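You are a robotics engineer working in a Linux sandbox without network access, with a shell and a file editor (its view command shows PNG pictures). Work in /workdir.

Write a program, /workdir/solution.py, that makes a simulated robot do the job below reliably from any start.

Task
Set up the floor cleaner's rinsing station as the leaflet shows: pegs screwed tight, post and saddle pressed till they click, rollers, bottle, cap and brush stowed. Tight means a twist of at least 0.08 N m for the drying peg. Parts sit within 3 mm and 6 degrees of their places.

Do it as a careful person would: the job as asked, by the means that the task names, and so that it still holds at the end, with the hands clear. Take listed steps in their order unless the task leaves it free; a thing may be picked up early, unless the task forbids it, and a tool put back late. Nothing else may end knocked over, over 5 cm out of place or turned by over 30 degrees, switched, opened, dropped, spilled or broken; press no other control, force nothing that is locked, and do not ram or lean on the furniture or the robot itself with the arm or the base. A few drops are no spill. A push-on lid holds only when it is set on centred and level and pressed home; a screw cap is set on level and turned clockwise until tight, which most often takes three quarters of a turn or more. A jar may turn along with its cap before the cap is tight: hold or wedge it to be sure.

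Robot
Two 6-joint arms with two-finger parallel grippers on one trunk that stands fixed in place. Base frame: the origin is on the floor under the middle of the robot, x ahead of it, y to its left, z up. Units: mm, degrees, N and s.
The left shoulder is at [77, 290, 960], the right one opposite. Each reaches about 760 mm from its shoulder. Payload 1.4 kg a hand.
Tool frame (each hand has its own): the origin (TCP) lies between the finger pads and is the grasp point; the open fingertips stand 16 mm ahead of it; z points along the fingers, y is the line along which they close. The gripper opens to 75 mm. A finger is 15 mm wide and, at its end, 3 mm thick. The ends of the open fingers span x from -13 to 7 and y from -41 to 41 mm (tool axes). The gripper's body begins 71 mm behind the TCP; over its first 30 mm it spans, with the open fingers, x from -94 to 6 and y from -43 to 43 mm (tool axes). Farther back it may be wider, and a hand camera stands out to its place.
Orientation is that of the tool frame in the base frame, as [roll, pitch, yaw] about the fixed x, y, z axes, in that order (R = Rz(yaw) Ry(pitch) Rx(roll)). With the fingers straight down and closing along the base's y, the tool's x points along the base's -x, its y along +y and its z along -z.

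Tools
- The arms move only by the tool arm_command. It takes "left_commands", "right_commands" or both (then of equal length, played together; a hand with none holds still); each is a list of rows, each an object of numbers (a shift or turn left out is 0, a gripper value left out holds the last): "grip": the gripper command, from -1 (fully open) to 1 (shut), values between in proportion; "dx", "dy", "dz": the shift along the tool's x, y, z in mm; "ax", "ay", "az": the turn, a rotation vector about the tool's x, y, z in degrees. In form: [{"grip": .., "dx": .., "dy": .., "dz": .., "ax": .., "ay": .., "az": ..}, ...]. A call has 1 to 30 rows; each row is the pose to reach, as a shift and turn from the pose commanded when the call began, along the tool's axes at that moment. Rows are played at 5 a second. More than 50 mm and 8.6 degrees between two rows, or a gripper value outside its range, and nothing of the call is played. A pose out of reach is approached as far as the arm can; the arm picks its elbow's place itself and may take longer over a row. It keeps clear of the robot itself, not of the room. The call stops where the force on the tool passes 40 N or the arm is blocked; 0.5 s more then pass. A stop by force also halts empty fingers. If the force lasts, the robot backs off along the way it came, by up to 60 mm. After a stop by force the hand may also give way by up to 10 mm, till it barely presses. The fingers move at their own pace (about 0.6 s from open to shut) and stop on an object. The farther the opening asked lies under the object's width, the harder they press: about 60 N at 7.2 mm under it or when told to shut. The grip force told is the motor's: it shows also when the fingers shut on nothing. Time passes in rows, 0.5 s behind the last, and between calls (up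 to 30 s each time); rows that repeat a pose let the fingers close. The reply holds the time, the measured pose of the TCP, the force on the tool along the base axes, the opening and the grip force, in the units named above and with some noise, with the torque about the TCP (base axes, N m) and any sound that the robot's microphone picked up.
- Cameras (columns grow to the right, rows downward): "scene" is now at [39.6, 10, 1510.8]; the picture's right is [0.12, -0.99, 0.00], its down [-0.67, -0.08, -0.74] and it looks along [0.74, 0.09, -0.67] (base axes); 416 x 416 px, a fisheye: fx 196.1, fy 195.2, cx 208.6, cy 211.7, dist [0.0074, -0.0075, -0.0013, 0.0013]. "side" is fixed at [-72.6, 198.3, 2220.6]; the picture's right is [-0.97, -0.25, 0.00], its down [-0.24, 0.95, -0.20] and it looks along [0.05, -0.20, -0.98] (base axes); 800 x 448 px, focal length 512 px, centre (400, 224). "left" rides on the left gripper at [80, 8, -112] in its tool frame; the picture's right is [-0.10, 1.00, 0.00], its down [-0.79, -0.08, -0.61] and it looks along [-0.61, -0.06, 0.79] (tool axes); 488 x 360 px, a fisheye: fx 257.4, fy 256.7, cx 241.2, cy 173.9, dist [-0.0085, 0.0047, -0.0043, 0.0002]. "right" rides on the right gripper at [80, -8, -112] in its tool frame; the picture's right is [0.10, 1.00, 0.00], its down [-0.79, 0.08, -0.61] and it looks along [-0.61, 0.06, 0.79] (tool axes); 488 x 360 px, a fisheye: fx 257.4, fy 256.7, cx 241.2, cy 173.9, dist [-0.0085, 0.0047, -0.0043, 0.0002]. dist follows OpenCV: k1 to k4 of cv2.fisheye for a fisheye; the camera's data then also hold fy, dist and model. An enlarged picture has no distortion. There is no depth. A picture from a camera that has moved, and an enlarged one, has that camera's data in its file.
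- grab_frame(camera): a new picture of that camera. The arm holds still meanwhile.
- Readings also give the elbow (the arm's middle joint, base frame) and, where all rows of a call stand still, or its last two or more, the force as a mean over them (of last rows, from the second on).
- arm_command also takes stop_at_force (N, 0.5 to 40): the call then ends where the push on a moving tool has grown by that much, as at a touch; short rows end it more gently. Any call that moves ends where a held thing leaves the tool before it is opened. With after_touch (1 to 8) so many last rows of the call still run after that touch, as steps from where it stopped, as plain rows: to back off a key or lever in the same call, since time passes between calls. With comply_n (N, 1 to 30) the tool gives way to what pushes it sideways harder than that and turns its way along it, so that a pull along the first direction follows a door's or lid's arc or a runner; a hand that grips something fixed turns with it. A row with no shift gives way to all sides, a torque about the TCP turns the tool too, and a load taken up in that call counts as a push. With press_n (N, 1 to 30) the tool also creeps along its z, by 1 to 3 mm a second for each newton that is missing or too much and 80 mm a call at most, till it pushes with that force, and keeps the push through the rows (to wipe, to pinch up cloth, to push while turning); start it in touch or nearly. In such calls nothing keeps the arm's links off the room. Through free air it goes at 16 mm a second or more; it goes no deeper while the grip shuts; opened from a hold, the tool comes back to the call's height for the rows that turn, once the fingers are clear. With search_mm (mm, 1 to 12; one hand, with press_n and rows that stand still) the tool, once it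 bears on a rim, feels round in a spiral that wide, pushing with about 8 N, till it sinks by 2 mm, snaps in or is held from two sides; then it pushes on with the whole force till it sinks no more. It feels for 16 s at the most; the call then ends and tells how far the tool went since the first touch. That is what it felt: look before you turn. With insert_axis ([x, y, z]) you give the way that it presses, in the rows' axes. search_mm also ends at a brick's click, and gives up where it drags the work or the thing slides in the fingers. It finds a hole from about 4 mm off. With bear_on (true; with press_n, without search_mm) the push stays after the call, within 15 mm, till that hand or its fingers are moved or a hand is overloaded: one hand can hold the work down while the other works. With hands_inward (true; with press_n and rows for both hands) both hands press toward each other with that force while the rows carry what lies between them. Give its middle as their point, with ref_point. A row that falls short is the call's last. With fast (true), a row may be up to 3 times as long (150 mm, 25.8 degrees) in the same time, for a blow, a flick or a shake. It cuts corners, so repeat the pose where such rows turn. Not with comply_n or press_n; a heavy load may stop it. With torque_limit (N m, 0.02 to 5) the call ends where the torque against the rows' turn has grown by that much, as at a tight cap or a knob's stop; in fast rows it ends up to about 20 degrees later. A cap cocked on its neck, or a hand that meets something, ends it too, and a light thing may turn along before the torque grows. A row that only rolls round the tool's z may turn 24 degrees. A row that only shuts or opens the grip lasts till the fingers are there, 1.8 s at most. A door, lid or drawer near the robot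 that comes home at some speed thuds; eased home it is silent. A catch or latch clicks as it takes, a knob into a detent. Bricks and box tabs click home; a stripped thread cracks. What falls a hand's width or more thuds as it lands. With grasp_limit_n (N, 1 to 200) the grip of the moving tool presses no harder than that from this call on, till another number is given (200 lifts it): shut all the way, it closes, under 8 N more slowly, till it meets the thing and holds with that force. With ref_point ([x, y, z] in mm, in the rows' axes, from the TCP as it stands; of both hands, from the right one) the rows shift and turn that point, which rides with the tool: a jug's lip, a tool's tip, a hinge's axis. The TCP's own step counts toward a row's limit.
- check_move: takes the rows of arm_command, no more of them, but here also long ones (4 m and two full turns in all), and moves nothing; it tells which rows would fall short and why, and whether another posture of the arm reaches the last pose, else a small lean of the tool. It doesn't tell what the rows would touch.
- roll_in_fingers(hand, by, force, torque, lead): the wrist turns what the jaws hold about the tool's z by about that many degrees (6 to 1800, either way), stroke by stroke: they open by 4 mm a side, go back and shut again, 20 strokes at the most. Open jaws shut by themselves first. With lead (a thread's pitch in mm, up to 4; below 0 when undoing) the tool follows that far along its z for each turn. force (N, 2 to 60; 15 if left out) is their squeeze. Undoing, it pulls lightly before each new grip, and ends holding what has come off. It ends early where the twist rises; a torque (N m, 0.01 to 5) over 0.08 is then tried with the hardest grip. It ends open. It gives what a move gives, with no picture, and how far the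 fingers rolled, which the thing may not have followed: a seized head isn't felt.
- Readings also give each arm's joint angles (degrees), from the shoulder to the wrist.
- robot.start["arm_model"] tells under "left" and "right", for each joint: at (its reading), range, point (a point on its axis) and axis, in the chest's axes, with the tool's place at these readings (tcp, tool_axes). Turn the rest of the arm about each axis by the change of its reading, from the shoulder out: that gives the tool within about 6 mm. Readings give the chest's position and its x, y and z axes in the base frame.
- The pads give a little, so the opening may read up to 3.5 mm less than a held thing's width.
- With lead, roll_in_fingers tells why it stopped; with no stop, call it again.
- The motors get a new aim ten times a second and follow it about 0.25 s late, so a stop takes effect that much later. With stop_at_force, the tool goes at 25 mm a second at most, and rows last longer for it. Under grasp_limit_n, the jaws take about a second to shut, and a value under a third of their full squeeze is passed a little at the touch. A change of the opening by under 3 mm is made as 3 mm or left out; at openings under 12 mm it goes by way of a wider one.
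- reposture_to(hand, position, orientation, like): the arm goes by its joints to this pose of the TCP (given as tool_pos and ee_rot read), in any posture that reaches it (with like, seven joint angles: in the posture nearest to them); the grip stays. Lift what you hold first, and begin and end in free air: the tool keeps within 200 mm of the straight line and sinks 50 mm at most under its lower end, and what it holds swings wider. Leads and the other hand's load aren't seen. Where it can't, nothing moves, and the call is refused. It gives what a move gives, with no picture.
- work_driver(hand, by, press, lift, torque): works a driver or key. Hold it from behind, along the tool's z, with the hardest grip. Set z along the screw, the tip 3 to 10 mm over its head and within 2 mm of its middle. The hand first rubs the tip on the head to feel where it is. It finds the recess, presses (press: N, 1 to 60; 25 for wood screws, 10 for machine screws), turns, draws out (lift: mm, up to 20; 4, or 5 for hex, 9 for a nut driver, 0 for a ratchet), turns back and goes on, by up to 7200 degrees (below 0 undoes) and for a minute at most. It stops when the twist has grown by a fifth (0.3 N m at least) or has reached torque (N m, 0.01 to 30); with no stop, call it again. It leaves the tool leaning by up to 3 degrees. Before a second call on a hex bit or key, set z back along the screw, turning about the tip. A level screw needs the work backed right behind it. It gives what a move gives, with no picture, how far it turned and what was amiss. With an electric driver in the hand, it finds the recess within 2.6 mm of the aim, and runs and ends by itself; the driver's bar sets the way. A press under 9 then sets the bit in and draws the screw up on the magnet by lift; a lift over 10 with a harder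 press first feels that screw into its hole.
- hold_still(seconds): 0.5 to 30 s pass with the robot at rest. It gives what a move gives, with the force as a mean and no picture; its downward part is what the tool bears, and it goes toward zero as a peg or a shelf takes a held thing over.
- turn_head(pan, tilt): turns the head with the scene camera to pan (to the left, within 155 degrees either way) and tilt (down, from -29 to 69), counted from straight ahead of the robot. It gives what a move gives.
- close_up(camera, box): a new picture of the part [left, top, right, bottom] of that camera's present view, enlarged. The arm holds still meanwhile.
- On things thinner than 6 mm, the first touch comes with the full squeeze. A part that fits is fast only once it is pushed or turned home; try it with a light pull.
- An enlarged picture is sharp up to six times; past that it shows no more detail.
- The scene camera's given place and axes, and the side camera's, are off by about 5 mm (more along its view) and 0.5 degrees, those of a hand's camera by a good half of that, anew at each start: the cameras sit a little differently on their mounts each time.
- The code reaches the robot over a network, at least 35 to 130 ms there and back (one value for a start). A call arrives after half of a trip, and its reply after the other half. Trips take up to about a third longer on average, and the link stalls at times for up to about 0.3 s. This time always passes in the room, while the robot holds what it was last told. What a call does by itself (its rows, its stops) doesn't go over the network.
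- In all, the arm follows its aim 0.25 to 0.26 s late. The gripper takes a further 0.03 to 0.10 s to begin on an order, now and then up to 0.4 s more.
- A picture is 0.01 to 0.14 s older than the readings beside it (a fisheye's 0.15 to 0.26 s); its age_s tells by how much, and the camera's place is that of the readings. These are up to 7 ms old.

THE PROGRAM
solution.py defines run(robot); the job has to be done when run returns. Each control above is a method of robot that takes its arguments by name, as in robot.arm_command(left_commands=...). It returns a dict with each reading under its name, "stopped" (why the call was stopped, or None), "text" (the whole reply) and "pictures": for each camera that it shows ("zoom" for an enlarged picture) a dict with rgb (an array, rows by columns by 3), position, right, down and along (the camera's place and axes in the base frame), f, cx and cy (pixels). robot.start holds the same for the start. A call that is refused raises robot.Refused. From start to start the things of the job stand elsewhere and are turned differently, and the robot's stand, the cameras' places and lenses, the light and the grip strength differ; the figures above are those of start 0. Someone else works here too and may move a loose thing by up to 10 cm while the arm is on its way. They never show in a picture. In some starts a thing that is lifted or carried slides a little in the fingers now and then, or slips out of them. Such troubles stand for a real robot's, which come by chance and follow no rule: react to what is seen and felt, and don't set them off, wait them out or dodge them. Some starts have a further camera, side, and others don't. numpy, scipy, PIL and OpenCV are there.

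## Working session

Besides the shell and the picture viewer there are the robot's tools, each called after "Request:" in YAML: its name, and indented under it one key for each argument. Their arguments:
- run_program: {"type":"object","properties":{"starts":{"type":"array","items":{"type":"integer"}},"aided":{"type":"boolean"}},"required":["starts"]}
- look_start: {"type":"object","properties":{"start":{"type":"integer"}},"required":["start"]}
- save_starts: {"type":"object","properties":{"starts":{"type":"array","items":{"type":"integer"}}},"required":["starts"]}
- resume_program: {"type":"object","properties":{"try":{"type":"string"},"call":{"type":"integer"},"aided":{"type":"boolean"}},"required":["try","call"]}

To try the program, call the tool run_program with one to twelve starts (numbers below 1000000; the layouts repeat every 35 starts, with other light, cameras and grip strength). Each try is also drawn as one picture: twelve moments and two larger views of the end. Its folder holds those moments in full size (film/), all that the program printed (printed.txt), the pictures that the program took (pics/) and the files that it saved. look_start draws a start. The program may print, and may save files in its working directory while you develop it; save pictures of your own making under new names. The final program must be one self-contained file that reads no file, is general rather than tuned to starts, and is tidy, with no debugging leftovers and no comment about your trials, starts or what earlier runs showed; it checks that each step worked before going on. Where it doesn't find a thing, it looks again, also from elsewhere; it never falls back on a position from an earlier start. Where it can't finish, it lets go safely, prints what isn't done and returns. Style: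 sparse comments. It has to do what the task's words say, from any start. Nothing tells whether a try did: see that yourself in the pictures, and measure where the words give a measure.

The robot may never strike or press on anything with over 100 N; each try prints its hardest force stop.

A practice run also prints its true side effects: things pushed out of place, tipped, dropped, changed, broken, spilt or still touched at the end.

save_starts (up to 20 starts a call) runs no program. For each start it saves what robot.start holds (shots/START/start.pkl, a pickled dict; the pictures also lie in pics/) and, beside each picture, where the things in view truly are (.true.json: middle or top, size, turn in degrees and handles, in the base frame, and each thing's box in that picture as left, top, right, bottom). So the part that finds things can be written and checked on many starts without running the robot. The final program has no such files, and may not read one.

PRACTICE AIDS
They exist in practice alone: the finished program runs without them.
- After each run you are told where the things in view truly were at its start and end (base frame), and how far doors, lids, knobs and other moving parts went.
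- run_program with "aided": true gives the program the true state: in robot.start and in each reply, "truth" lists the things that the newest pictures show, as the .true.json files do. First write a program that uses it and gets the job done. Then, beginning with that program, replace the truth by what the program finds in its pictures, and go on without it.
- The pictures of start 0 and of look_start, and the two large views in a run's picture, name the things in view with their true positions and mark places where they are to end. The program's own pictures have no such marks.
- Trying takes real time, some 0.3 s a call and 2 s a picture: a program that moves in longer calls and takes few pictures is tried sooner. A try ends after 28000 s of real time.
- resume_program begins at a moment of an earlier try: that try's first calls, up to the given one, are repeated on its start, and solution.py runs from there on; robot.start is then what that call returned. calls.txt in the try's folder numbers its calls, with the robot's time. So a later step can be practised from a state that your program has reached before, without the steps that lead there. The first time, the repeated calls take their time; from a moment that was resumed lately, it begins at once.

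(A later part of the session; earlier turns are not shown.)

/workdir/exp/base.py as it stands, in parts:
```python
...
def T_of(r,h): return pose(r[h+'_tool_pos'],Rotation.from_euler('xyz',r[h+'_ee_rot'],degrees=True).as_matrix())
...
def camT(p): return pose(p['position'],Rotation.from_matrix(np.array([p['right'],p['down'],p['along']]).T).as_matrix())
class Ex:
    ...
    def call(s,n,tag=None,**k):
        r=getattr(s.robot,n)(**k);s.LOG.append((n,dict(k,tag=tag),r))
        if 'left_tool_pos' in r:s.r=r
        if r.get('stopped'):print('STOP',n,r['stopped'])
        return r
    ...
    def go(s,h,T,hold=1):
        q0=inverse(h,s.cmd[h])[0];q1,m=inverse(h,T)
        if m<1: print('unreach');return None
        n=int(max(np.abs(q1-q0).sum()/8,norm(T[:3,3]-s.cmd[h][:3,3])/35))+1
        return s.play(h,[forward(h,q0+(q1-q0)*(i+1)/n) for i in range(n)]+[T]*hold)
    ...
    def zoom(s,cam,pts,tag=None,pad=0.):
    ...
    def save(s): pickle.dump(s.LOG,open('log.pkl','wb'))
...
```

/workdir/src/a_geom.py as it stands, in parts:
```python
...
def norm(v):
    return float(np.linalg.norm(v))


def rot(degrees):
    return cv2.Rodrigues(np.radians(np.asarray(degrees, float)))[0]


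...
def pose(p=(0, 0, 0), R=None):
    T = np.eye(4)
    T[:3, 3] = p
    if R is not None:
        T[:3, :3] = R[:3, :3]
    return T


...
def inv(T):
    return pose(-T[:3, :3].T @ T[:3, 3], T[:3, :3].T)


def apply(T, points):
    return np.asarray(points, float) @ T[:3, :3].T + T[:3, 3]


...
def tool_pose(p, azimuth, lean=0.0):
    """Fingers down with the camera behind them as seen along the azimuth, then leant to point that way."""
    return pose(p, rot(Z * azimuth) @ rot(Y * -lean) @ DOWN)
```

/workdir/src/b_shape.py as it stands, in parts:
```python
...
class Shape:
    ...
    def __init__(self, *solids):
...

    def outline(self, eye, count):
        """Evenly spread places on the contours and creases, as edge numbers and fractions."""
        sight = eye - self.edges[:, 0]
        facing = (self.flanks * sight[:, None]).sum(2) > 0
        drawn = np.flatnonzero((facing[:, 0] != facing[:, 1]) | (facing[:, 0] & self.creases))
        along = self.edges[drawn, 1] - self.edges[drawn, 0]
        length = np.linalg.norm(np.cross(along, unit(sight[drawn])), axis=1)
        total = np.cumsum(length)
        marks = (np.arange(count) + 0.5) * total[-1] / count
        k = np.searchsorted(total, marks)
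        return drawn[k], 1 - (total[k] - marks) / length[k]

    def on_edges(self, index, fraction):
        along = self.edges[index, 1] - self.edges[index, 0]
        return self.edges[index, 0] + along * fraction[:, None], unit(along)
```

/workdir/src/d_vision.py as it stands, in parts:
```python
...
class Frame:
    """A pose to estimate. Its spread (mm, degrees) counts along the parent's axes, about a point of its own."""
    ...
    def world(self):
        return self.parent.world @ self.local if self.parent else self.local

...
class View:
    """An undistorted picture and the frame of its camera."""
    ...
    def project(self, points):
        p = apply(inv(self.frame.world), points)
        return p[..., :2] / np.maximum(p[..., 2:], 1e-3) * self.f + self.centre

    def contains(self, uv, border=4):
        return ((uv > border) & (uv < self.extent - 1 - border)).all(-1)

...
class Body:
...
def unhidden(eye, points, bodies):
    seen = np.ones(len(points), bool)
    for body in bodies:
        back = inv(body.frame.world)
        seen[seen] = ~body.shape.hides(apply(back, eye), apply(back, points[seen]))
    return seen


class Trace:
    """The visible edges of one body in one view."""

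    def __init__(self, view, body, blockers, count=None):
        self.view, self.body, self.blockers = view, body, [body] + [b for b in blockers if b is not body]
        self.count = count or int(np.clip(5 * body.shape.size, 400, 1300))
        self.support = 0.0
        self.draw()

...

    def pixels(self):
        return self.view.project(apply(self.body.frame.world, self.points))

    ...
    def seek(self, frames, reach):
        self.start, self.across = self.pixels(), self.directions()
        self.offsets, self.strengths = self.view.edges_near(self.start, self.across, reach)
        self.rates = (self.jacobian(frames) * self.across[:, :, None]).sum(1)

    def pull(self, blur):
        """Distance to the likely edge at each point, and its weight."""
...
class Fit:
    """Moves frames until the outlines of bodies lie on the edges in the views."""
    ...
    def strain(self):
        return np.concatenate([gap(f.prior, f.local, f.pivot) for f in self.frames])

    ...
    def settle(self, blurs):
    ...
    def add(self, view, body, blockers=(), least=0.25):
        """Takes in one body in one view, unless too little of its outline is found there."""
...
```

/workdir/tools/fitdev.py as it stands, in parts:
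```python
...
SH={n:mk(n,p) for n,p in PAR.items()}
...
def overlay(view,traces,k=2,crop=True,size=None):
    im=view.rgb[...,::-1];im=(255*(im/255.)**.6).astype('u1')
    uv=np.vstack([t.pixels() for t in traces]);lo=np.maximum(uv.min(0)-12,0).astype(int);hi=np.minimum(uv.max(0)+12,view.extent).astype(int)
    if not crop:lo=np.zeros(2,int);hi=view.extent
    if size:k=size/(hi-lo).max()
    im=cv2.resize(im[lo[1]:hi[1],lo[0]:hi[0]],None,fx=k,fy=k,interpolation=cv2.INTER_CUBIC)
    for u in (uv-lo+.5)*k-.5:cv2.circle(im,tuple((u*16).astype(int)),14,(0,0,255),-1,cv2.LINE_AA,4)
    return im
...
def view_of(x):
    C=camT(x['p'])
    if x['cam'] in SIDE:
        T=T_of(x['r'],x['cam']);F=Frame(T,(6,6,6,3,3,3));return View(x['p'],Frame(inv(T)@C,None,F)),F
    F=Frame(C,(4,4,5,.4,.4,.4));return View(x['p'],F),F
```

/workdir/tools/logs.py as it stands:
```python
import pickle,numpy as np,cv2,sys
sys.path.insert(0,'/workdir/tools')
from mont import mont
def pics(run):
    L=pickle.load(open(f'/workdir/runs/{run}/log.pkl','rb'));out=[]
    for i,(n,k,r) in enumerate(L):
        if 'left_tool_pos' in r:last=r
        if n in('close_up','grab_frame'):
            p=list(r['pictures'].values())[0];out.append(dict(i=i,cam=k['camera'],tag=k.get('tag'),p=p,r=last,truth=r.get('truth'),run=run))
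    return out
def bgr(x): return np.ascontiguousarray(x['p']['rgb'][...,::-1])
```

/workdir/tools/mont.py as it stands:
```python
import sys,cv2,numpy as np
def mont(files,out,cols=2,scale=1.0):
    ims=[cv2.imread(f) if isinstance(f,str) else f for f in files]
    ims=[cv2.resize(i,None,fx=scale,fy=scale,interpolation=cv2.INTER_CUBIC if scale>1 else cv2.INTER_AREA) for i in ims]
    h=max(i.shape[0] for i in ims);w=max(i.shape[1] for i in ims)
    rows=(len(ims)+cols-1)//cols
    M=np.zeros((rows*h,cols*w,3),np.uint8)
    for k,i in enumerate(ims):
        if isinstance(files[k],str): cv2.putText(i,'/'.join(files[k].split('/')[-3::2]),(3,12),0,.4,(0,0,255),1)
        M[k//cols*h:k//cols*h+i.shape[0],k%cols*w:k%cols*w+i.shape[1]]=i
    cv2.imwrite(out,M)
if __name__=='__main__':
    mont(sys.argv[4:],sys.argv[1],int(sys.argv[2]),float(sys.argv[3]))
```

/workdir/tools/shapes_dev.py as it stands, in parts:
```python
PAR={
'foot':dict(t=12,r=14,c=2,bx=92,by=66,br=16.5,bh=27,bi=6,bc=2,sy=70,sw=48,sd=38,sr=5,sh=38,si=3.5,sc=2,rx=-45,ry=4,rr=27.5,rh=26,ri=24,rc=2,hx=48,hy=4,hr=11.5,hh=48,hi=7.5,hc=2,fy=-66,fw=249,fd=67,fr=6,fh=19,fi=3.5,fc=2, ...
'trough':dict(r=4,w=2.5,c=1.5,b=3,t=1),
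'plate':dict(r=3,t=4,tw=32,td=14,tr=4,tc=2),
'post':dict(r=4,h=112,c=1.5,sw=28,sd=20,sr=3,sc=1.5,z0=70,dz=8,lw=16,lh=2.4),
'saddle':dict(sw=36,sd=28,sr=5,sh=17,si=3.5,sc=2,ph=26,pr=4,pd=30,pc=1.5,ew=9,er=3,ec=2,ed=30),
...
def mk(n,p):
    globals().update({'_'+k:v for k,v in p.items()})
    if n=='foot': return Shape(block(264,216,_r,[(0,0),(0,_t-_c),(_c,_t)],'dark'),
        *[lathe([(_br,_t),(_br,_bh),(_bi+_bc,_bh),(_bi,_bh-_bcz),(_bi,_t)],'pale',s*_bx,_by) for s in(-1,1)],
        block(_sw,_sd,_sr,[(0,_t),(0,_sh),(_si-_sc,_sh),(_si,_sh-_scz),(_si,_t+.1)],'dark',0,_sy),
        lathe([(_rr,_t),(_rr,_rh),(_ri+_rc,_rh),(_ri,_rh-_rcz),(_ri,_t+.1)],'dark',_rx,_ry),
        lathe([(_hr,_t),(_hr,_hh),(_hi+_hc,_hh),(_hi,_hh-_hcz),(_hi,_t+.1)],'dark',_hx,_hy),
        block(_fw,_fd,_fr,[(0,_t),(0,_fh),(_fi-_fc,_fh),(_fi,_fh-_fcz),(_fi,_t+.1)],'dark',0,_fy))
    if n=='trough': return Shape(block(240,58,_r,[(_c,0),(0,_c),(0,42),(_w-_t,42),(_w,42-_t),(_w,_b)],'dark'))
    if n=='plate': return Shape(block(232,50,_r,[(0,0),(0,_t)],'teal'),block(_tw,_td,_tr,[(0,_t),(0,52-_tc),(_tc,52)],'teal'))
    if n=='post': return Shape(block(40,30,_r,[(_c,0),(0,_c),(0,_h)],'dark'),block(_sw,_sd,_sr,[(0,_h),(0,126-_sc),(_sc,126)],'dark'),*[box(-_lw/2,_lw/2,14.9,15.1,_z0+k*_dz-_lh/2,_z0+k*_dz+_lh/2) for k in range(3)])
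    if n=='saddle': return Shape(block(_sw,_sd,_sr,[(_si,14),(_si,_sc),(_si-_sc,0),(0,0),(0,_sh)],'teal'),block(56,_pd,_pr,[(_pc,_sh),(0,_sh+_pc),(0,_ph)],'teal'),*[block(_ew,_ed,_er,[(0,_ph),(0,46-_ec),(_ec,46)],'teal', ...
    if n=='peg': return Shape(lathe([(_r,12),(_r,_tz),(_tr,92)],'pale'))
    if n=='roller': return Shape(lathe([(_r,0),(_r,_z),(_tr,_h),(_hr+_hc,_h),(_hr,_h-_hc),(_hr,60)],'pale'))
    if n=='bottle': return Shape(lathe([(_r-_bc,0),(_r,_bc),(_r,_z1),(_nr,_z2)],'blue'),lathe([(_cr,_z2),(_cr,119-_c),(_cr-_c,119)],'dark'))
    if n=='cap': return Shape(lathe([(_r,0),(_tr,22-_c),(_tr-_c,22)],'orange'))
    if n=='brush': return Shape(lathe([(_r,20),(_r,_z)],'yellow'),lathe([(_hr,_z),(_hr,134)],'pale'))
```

View /workdir/v/a.png

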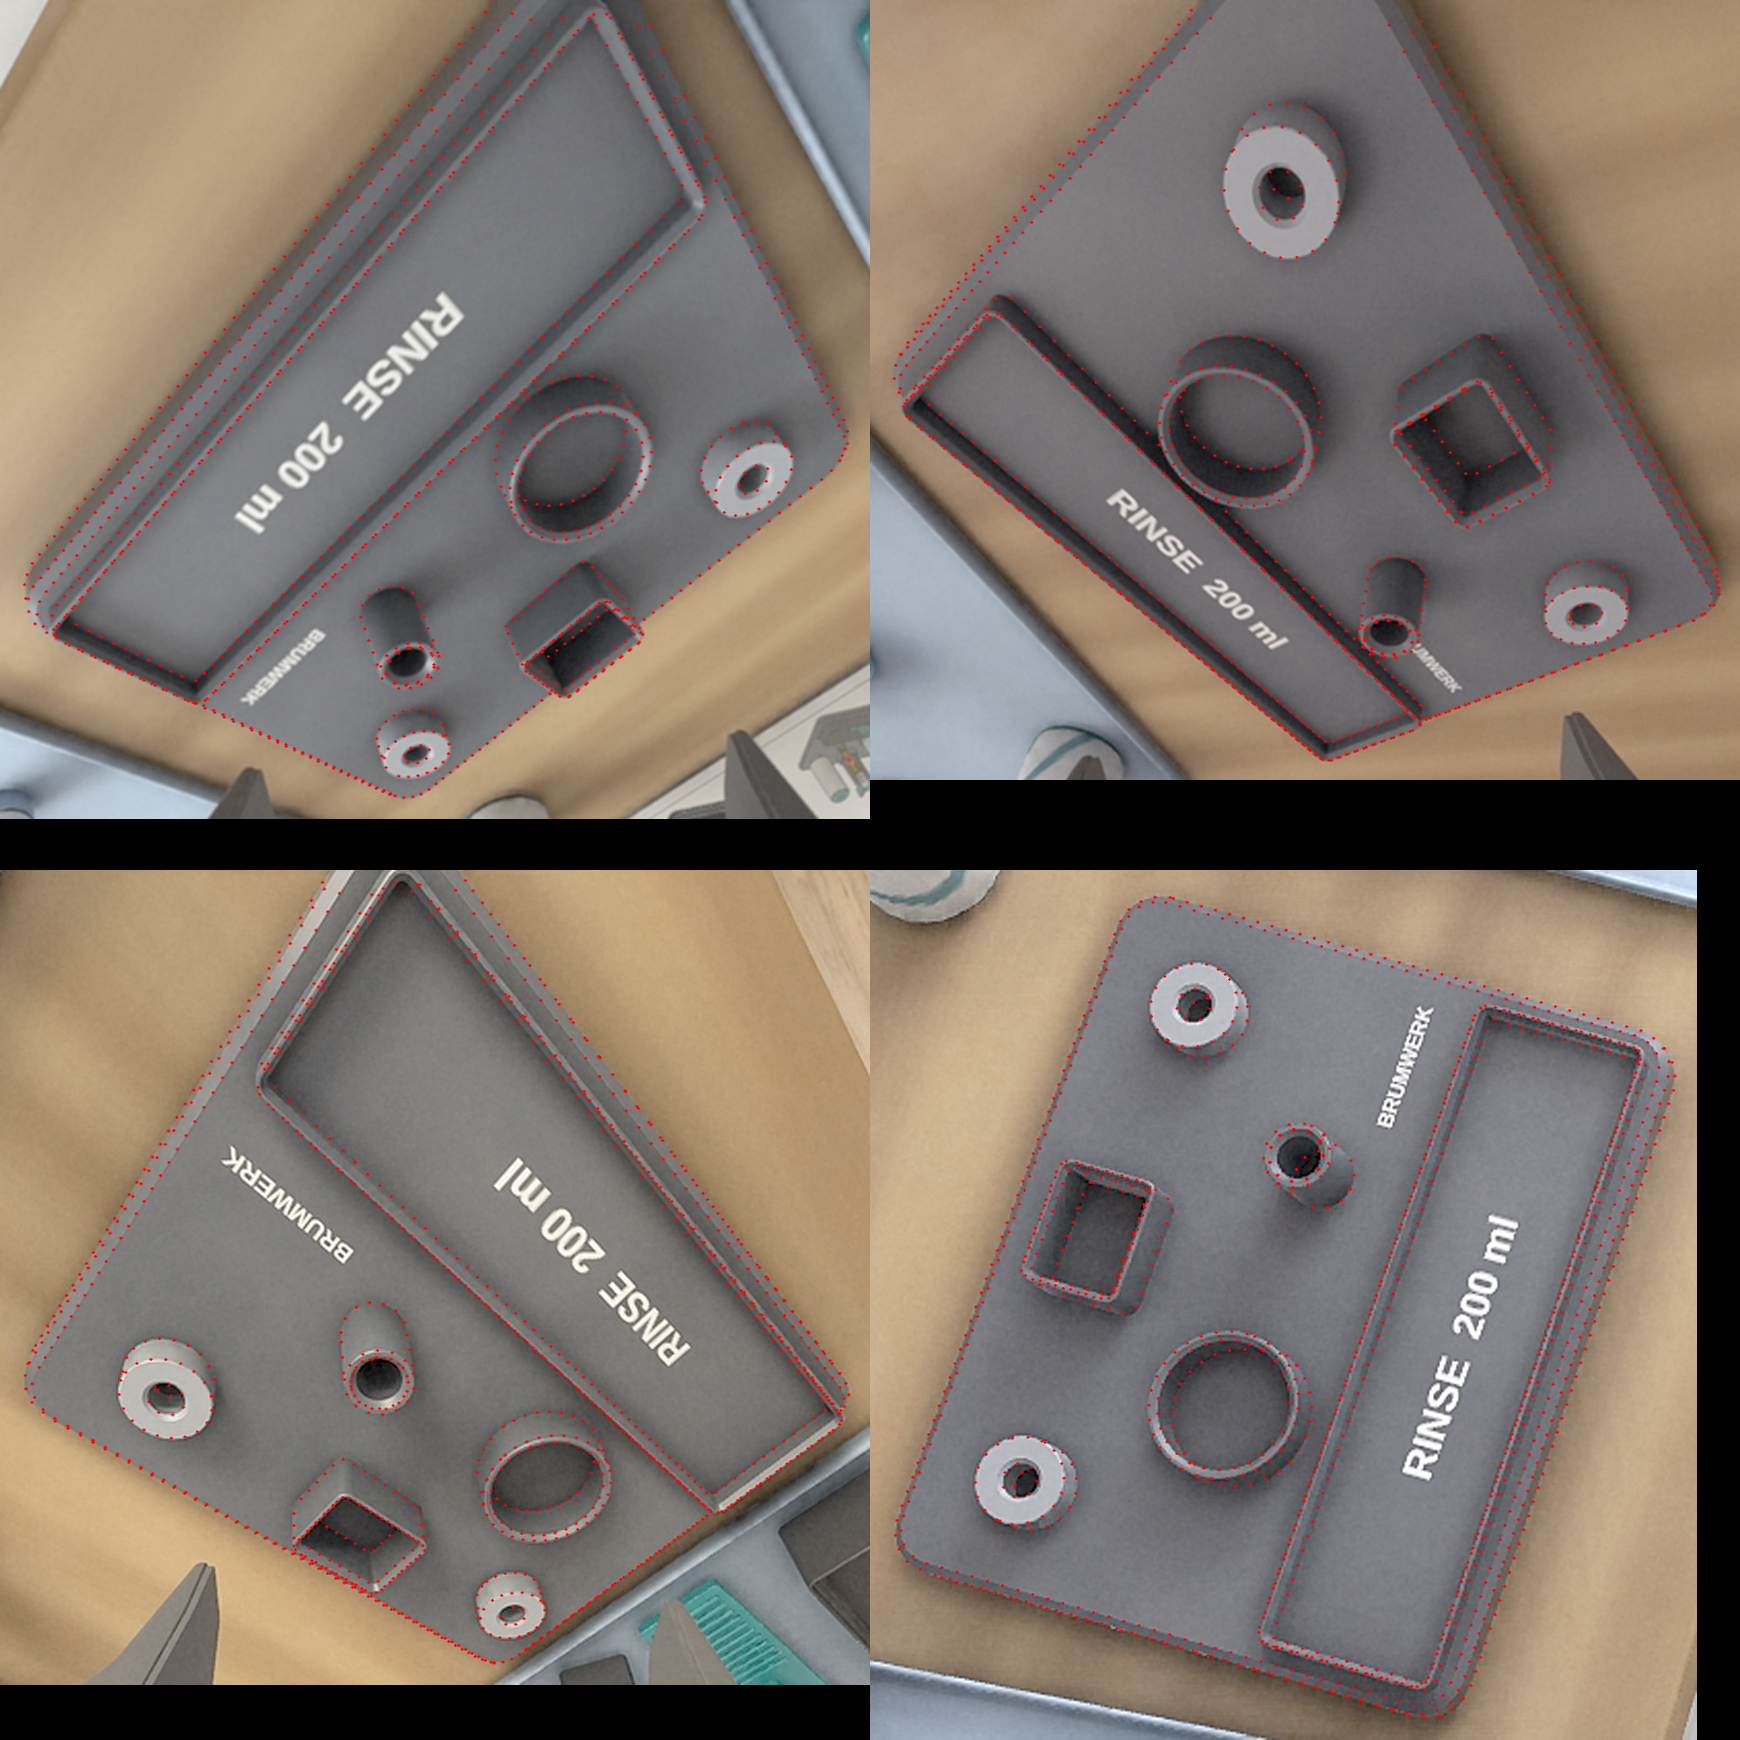

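```bash
cd /workdir; cat > exp/e4.py <<'E'

def run(robot):
    e=Ex(robot)
    S=mk('foot',dict(PAR['foot'],t=16,by=64,bh=30,sy=68,sh=41,rx=-46,ry=2,rh=32,hx=46,hy=2,hh=50,fy=-67.5,fh=25))
    foot=Body(S,Frame(pose((422,8,740),rot(Z*-92))))
    e.go('right',tool_pose((180,-540,1020),-70,35))
    h='left'
    for p,az,ln in [((470,20,850),-30,10),((430,0,850),-20,30),((460,-20,850),-90,15),((490,20,850),-20,-3),((390,80,840),10,10),((400,130,830),60,-15)]:
        if not e.go(h,tool_pose(p,az,ln)):continue
        pic=e.call('close_up',tag='cal',camera=h,box=[94,0,394,221])['pictures']['zoom']
        T=T_of(e.r,h);F=Frame(T,(6,6,6,3,3,3));v=View(pic,Frame(inv(T)@camT(pic),None,F));Fit([F]).add(v,foot)
        for c,r in [((-92,64,25),22),((92,64,25),22),((0,68,33),32),((-46,2,26),33),((46,2,38),22),((-118,-45,16),25),((-118,-93,16),25)]:
            w=apply(foot.frame.world,c)
            if v.contains(v.project(w),20):
                e.zoom(h,apply(T@inv(F.world),[w]),'feat',r/norm(w-v.frame.world[:3,3])*1.15)
    e.save()
E
cat src/a_geom.py src/b_shape.py src/d_vision.py tools/shapes_dev.py exp/base.py exp/e4.py > solution.py
```

```text
(no output)
```

Request:
run_program:
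  starts: [0]
  aided: true

```text
start 0: the program ran to its end; ended at 31 s after 36 calls; force stops 0; side effects: none; picture: runs/006_start0/film.png
truly, at the start (base frame, mm): station foot middle [422.0, 8.0, 765.0], turned -92.0 degrees; rinsing trough middle [326.0, 301.0, 765.0], turned -87.0 degrees; scrubbing plate middle [418.0, 306.0, 770.0], turned -87.0 degrees; long roller middle [608.0, -124.0, 809.0], turned 88.0 degrees; long roller middle [555.0, -391.0, 813.0], turned -5.0 degrees; small floor wash bottle middle [448.0, -286.0, 803.0], turned -128.0 degrees; measuring cap middle [356.0, -356.0, 755.0], turned 143.0 degrees; cleaning brush middle [468.0, -365.0, 811.0], turned -90.0 degrees; parking post middle [555.0, 241.0, 759.0], turned -9.0 degrees; parking saddle middle [530.0, 374.0, 760.0], turned 40.0 degrees; drying peg middle [362.0, -224.0, 790.0], turned -90.0 degrees; drying peg middle [362.0, -290.0, 790.0], turned -90.0 degrees; parts tray middle [444.0, 308.0, 746.0], turned -87.0 degrees; parts tray middle [467.0, -315.0, 752.0], turned -90.0 degrees
truly, at the end (base frame, mm): station foot middle [422.0, 8.0, 765.0], turned -92.0 degrees; rinsing trough middle [326.0, 301.0, 765.0], turned -87.0 degrees; scrubbing plate middle [418.0, 306.0, 770.0], turned -87.0 degrees; long roller middle [608.0, -124.0, 809.0], turned 88.0 degrees; long roller middle [555.0, -391.0, 813.0], turned -5.0 degrees; small floor wash bottle middle [448.0, -286.0, 803.0], turned -128.0 degrees; measuring cap middle [356.0, -356.0, 755.0], turned 143.0 degrees; cleaning brush middle [468.0, -365.0, 811.0], turned -90.0 degrees; parking post middle [555.0, 241.0, 759.0], turned -9.0 degrees; parking saddle middle [530.0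, 374.0, 760.0], turned 40.0 degrees; drying peg middle [362.0, -224.0, 790.0], turned -90.0 degrees; drying peg middle [362.0, -290.0, 790.0], turned -90.0 degrees; parts tray middle [444.0, 308.0, 746.0], turned -87.0 degrees; leaflet middle [787.0, 1.0, 873.0], turned -95.0 degrees
unreach
```

```bash
cd /workdir; python3 - <<'E'
import sys;sys.path.insert(0,'tools')
from logs import *
P=[x for x in pics('006_start0') if x['tag']=='feat'];print(len(P))
mont([(255*(bgr(x)[::-1,::-1]/255.)**.7).astype('u1') for x in P[:9]+P[-7:]],'v/a.png',4,.85)
E
```

```text
25
```

View /workdir/v/a.png

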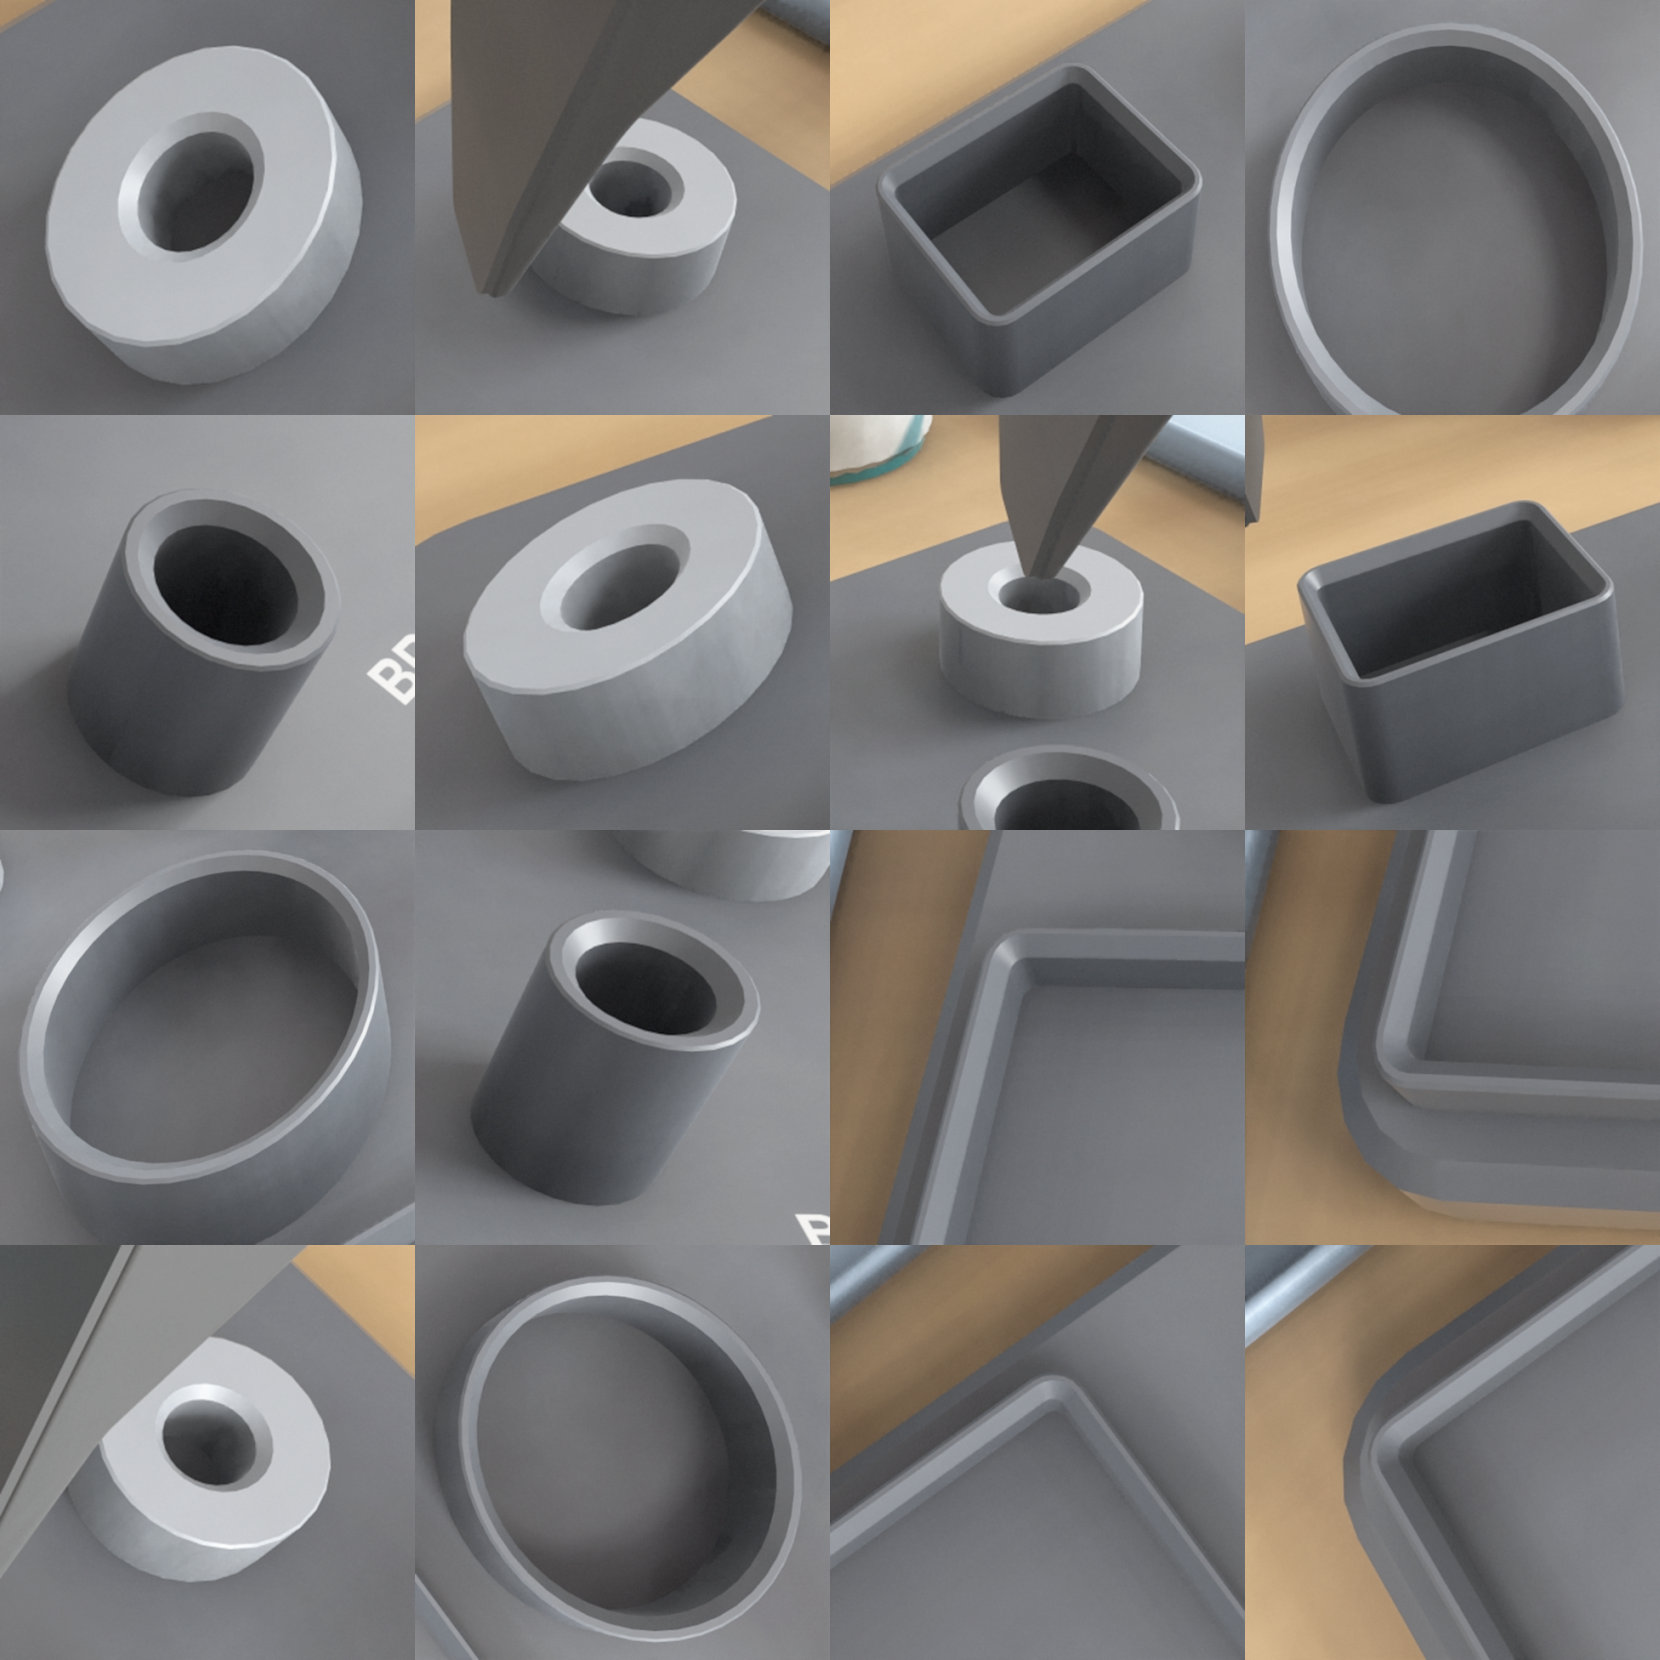

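```bash
cd /workdir; python3 - <<'E'
import re
s=open('src/b_shape.py').read()
s=s.replace("def outline(self, eye, count):","def outline(self, eye, spacing):").replace("marks = (np.arange(count) + 0.5) * total[-1] / count","marks = np.arange(spacing / 2, total[-1], spacing)")
open('src/b_shape.py','w').write(s)
s=open('src/d_vision.py').read()
a=s.index("    def __init__(self, view, body, blockers, count=None):");b=s.index("    def pixels(self):")
s=s[:a]+'''    def __init__(self, view, body, blockers):
        self.view, self.body, self.blockers = view, body, [body] + [b for b in blockers if b is not body]
        self.support = 0.0
        self.draw()

    def draw(self):
        T, eye, shape = self.body.frame.world, self.view.frame.world[:3, 3], self.body.shape
        index, fraction = shape.outline(apply(inv(T), eye), 2.5 * norm(apply(T, shape.middle) - eye) / self.view.f)
        points, tangents = shape.on_edges(index, fraction)
        k = np.flatnonzero(self.view.contains(self.view.project(apply(T, points))))
        k = k[::1 + len(k) // 1600]
        k = k[unhidden(eye, apply(T, points[k]), self.blockers)]
        self.points, self.tangents = points[k], tangents[k]
        self.places = index[k], fraction[k]  # DEV

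'''+s[b:]
open('src/d_vision.py','w').write(s)
s=open('tools/shapes_dev.py').read()
s=re.sub(r"'foot':dict\(.*\),","'foot':dict(t=16,z0=3,r=15,c=3,bx=92,by=64,br=16,bh=30,bi=5.5,bc=2,sy=68,sw=46.5,sd=36.5,sr=4,sh=41,si=2.8,sc=1.8,rx=-46,ry=2,rr=27,rh=33,ri=23.8,rc=2,hx=46,hy=2,hr=12,hh=50,hi=7.5,hc=2.8,fy=-67.5,fw=247,fd=65,fr=5,fh=26,fi=4,fc=3),",s)
for k in 'bsrhf':s=s.replace(f'_{k}cz',f'_{k}c')
s=s.replace("[(0,0),(0,_t-_c)","[(0,_z0),(0,_t-_c)").replace("dict(r=4,w=2.5,c=1.5,b=3,t=1)","dict(r=4,w=2.5,c=1.5,b=3,t=1,wb=3)").replace("[(_c,0),(0,_c),(0,42),(_w-_t,42),(_w,42-_t),(_w,_b)]","[(_c,0),(0,42),(_w-_t,42),(_w,42-_t),(_wb,_b)]")
open('tools/shapes_dev.py','w').write(s)
E
rm tools/par.json; cat > tools/fitpar.py <<'E'
import os;os.environ['OPENBLAS_NUM_THREADS']='1'
import sys;sys.path.insert(0,'/workdir/tools')
from fitdev import *
def fitpar(n,obs,its=(3,3,2.5,2,2,1.5,1.5,1,1,1,.8,.7),fixed=(),late=()):
    p=PAR[n]
    for it,blur in enumerate(its):
        keys=[k for k in p if k not in fixed and (blur<=1 or k not in late)]
        S=mk(n,p);D=[mk(n,dict(p,**{k:p[k]+.01})) for k in keys]
        H=np.eye(len(keys))*1.;g=np.zeros(len(keys));sup=[];out=[]
        for vs,F,b,B in obs:
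            b.shape=S;f=Fit([F])
            if it in(0,4):F.local=F.prior;f.add(vs[0],b,B,0)
            f.traces=[t for t in [Trace(v,b,B) for v in vs] if len(t.points)>25]
            if not f.traces:continue
            f.settle((blur,blur));Js=[];As=[];ds=[];ws=[]
            for t in f.traces:
                v=t.view;t.seek([F],16);t.pull(1);sup.append(t.support);out.append((v,t));d,w=t.pull(blur)
                base=t.pixels();Js.append(np.array([((v.project(apply(b.frame.world,s.on_edges(*t.places)[0]))-base)*t.across).sum(1)/.01 for s in D]).T)
                As.append(t.rates);ds.append(d);ws.append(w*(5 if t.scale.mean()>3.5 else 1))
            J=np.vstack(Js);A=np.vstack(As);d=np.hstack(ds);w=np.hstack(ws)
            Hi=np.linalg.inv(A.T@(A*w[:,None])+f.stiffness);Bm=J.T@(A*w[:,None])
            H+=J.T@(J*w[:,None])-Bm@Hi@Bm.T;g+=J.T@(w*d)-Bm@Hi@(A.T@(w*d)-f.stiffness@f.strain())
        dx=np.clip(1.8*np.linalg.solve(H,g),-1.5,1.5)
        for k,x in zip(keys,dx):p[k]+=float(x)
    print(n,'support %.2f'%np.mean(sup),np.sort(sup)[:3],' '.join(f'{k}={v:.1f}' for k,v in p.items()))
    SH[n]=mk(n,p);json.dump(PAR,open('/workdir/tools/par.json','w'))
    return out
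if __name__=='__main__':
    W=[world(f'004_start{s}') for s in(0,3,5,12)];ims=[]
    for n in sys.argv[1:]:
        obs=[]
        if n=='foot':
            for x in pics('006_start0'):
                if x['tag']=='cal':v,F=view_of(x);obs.append(([v],F,W[0][1][0],[]))
                else:obs[-1][0].append(View(x['p'],v.frame))
        for P,B in W:
            for x in P:
                c=[b for b in B if b.n==n and (b.name==x['tag'] or (n=='foot' and x['tag']=='cal' and x['i']%4<2))]
                if c:
                    v,F=view_of(x);b=min(c,key=lambda b:norm(v.project(apply(b.frame.world,b.shape.middle))-v.extent/2));obs.append(([v],F,b,B))
        out=fitpar(n,obs,fixed=('hh',),late=('bi','bc','si','sc','rc','ri','hi','hc','fi','fc','w','t') if n in('foot','trough') else ())
        hand=[o for o in out if o[0].extent[0]==488];oth=[o for o in out if o[0].extent[0]!=488]
        ims+=[overlay(v,[t],size=430) for v,t in (hand[:6]+hand[23:29] if n=='foot' else (hand[1:2]+oth[:1]))]
    mont(ims,'/workdir/v/a.png',4,1)
E
python3 tools/fitpar.py foot;python3 tools/fitpar.py foot; cp v/a.png v/b.png; for i in 1 2; do python3 tools/fitpar.py trough plate post saddle peg roller bottle cap brush; done
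```

```text
foot support 0.64 [0.23 0.49 0.51] t=17.2 z0=3.6 r=15.3 c=3.0 bx=92.0 by=64.0 br=16.0 bh=30.9 bi=6.1 bc=1.9 sy=68.0 sw=47.1 sd=37.1 sr=5.0 sh=40.7 si=3.2 sc=2.1 rx=-46.0 ry=2.0 rr=26.9 rh=35.2 ri=23.8 rc=1.8 hx=45.5 hy=2.0 hr=11.6 hh=50.0 hi=7.6 hc=2.5 fy=-67.9 fw=246.6 fd=64.6 fr=4.8 fh=27.0 fi=2.7 fc=2.7
foot support 0.66 [0.24 0.52 0.52] t=17.8 z0=4.3 r=15.4 c=3.0 bx=92.0 by=63.9 br=15.9 bh=31.8 bi=6.4 bc=1.6 sy=68.0 sw=47.1 sd=37.1 sr=5.0 sh=41.3 si=3.2 sc=2.1 rx=-46.0 ry=2.0 rr=26.9 rh=35.9 ri=23.8 rc=1.8 hx=45.8 hy=1.9 hr=11.8 hh=50.0 hi=7.9 hc=2.2 fy=-68.1 fw=246.6 fd=65.0 fr=4.8 fh=27.4 fi=2.7 fc=2.7
trough support 0.61 [0.53 0.54 0.55] r=4.9 w=2.7 c=0.7 b=4.5 t=2.3 wb=3.1
plate support 0.74 [0.67 0.71 0.72] r=3.2 t=5.8 tw=30.0 td=14.2 tr=3.5 tc=2.4
post support 0.72 [0.65 0.68 0.71] r=4.5 h=111.4 c=1.8 sw=27.9 sd=20.0 sr=3.3 sc=2.0 z0=71.0 dz=8.0 lw=16.2 lh=2.3
saddle support 0.67 [0.59 0.6  0.61] sw=39.3 sd=31.2 sr=7.0 sh=15.1 si=5.9 sc=2.4 ph=24.6 pr=4.1 pd=30.9 pc=2.0 ew=10.0 er=3.3 ec=3.0 ed=31.1
peg support 0.72 [0.6  0.62 0.62] r=9.1 tr=5.5 tz=88.4
roller support 0.73 [0.53 0.66 0.68] r=28.1 tr=25.1 hr=9.9 hc=2.6 z=128.6 h=135.2
bottle support 0.75 [0.69 0.71 0.72] r=23.0 z1=84.2 z2=99.6 nr=12.9 cr=13.0 c=1.5 bc=3.1
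cap support 0.78 [0.73 0.76 0.76] r=17.5 tr=17.5 c=1.5
brush support 0.55 [0.5  0.52 0.53] r=7.0 z=93.0 hr=11.8
trough support 0.65 [0.56 0.58 0.58] r=5.1 w=2.6 c=0.7 b=5.4 t=2.5 wb=3.4
plate support 0.74 [0.66 0.71 0.72] r=3.2 t=5.8 tw=30.0 td=14.2 tr=3.5 tc=2.4
post support 0.72 [0.65 0.68 0.71] r=4.5 h=111.4 c=1.8 sw=27.8 sd=20.0 sr=3.3 sc=2.0 z0=71.0 dz=8.0 lw=16.2 lh=2.3
saddle support 0.67 [0.59 0.59 0.62] sw=39.3 sd=31.2 sr=7.0 sh=15.1 si=5.9 sc=2.4 ph=24.6 pr=4.1 pd=30.9 pc=2.0 ew=10.0 er=3.3 ec=3.0 ed=31.1
peg support 0.72 [0.6  0.62 0.63] r=9.1 tr=5.5 tz=88.4
roller support 0.76 [0.68 0.69 0.71] r=28.2 tr=25.1 hr=9.9 hc=2.6 z=127.5 h=133.9
bottle support 0.75 [0.69 0.71 0.72] r=23.0 z1=84.2 z2=99.6 nr=12.9 cr=13.0 c=1.5 bc=3.1
cap support 0.78 [0.73 0.76 0.76] r=17.5 tr=17.5 c=1.5
brush support 0.56 [0.5  0.51 0.54] r=7.0 z=93.3 hr=11.8
```

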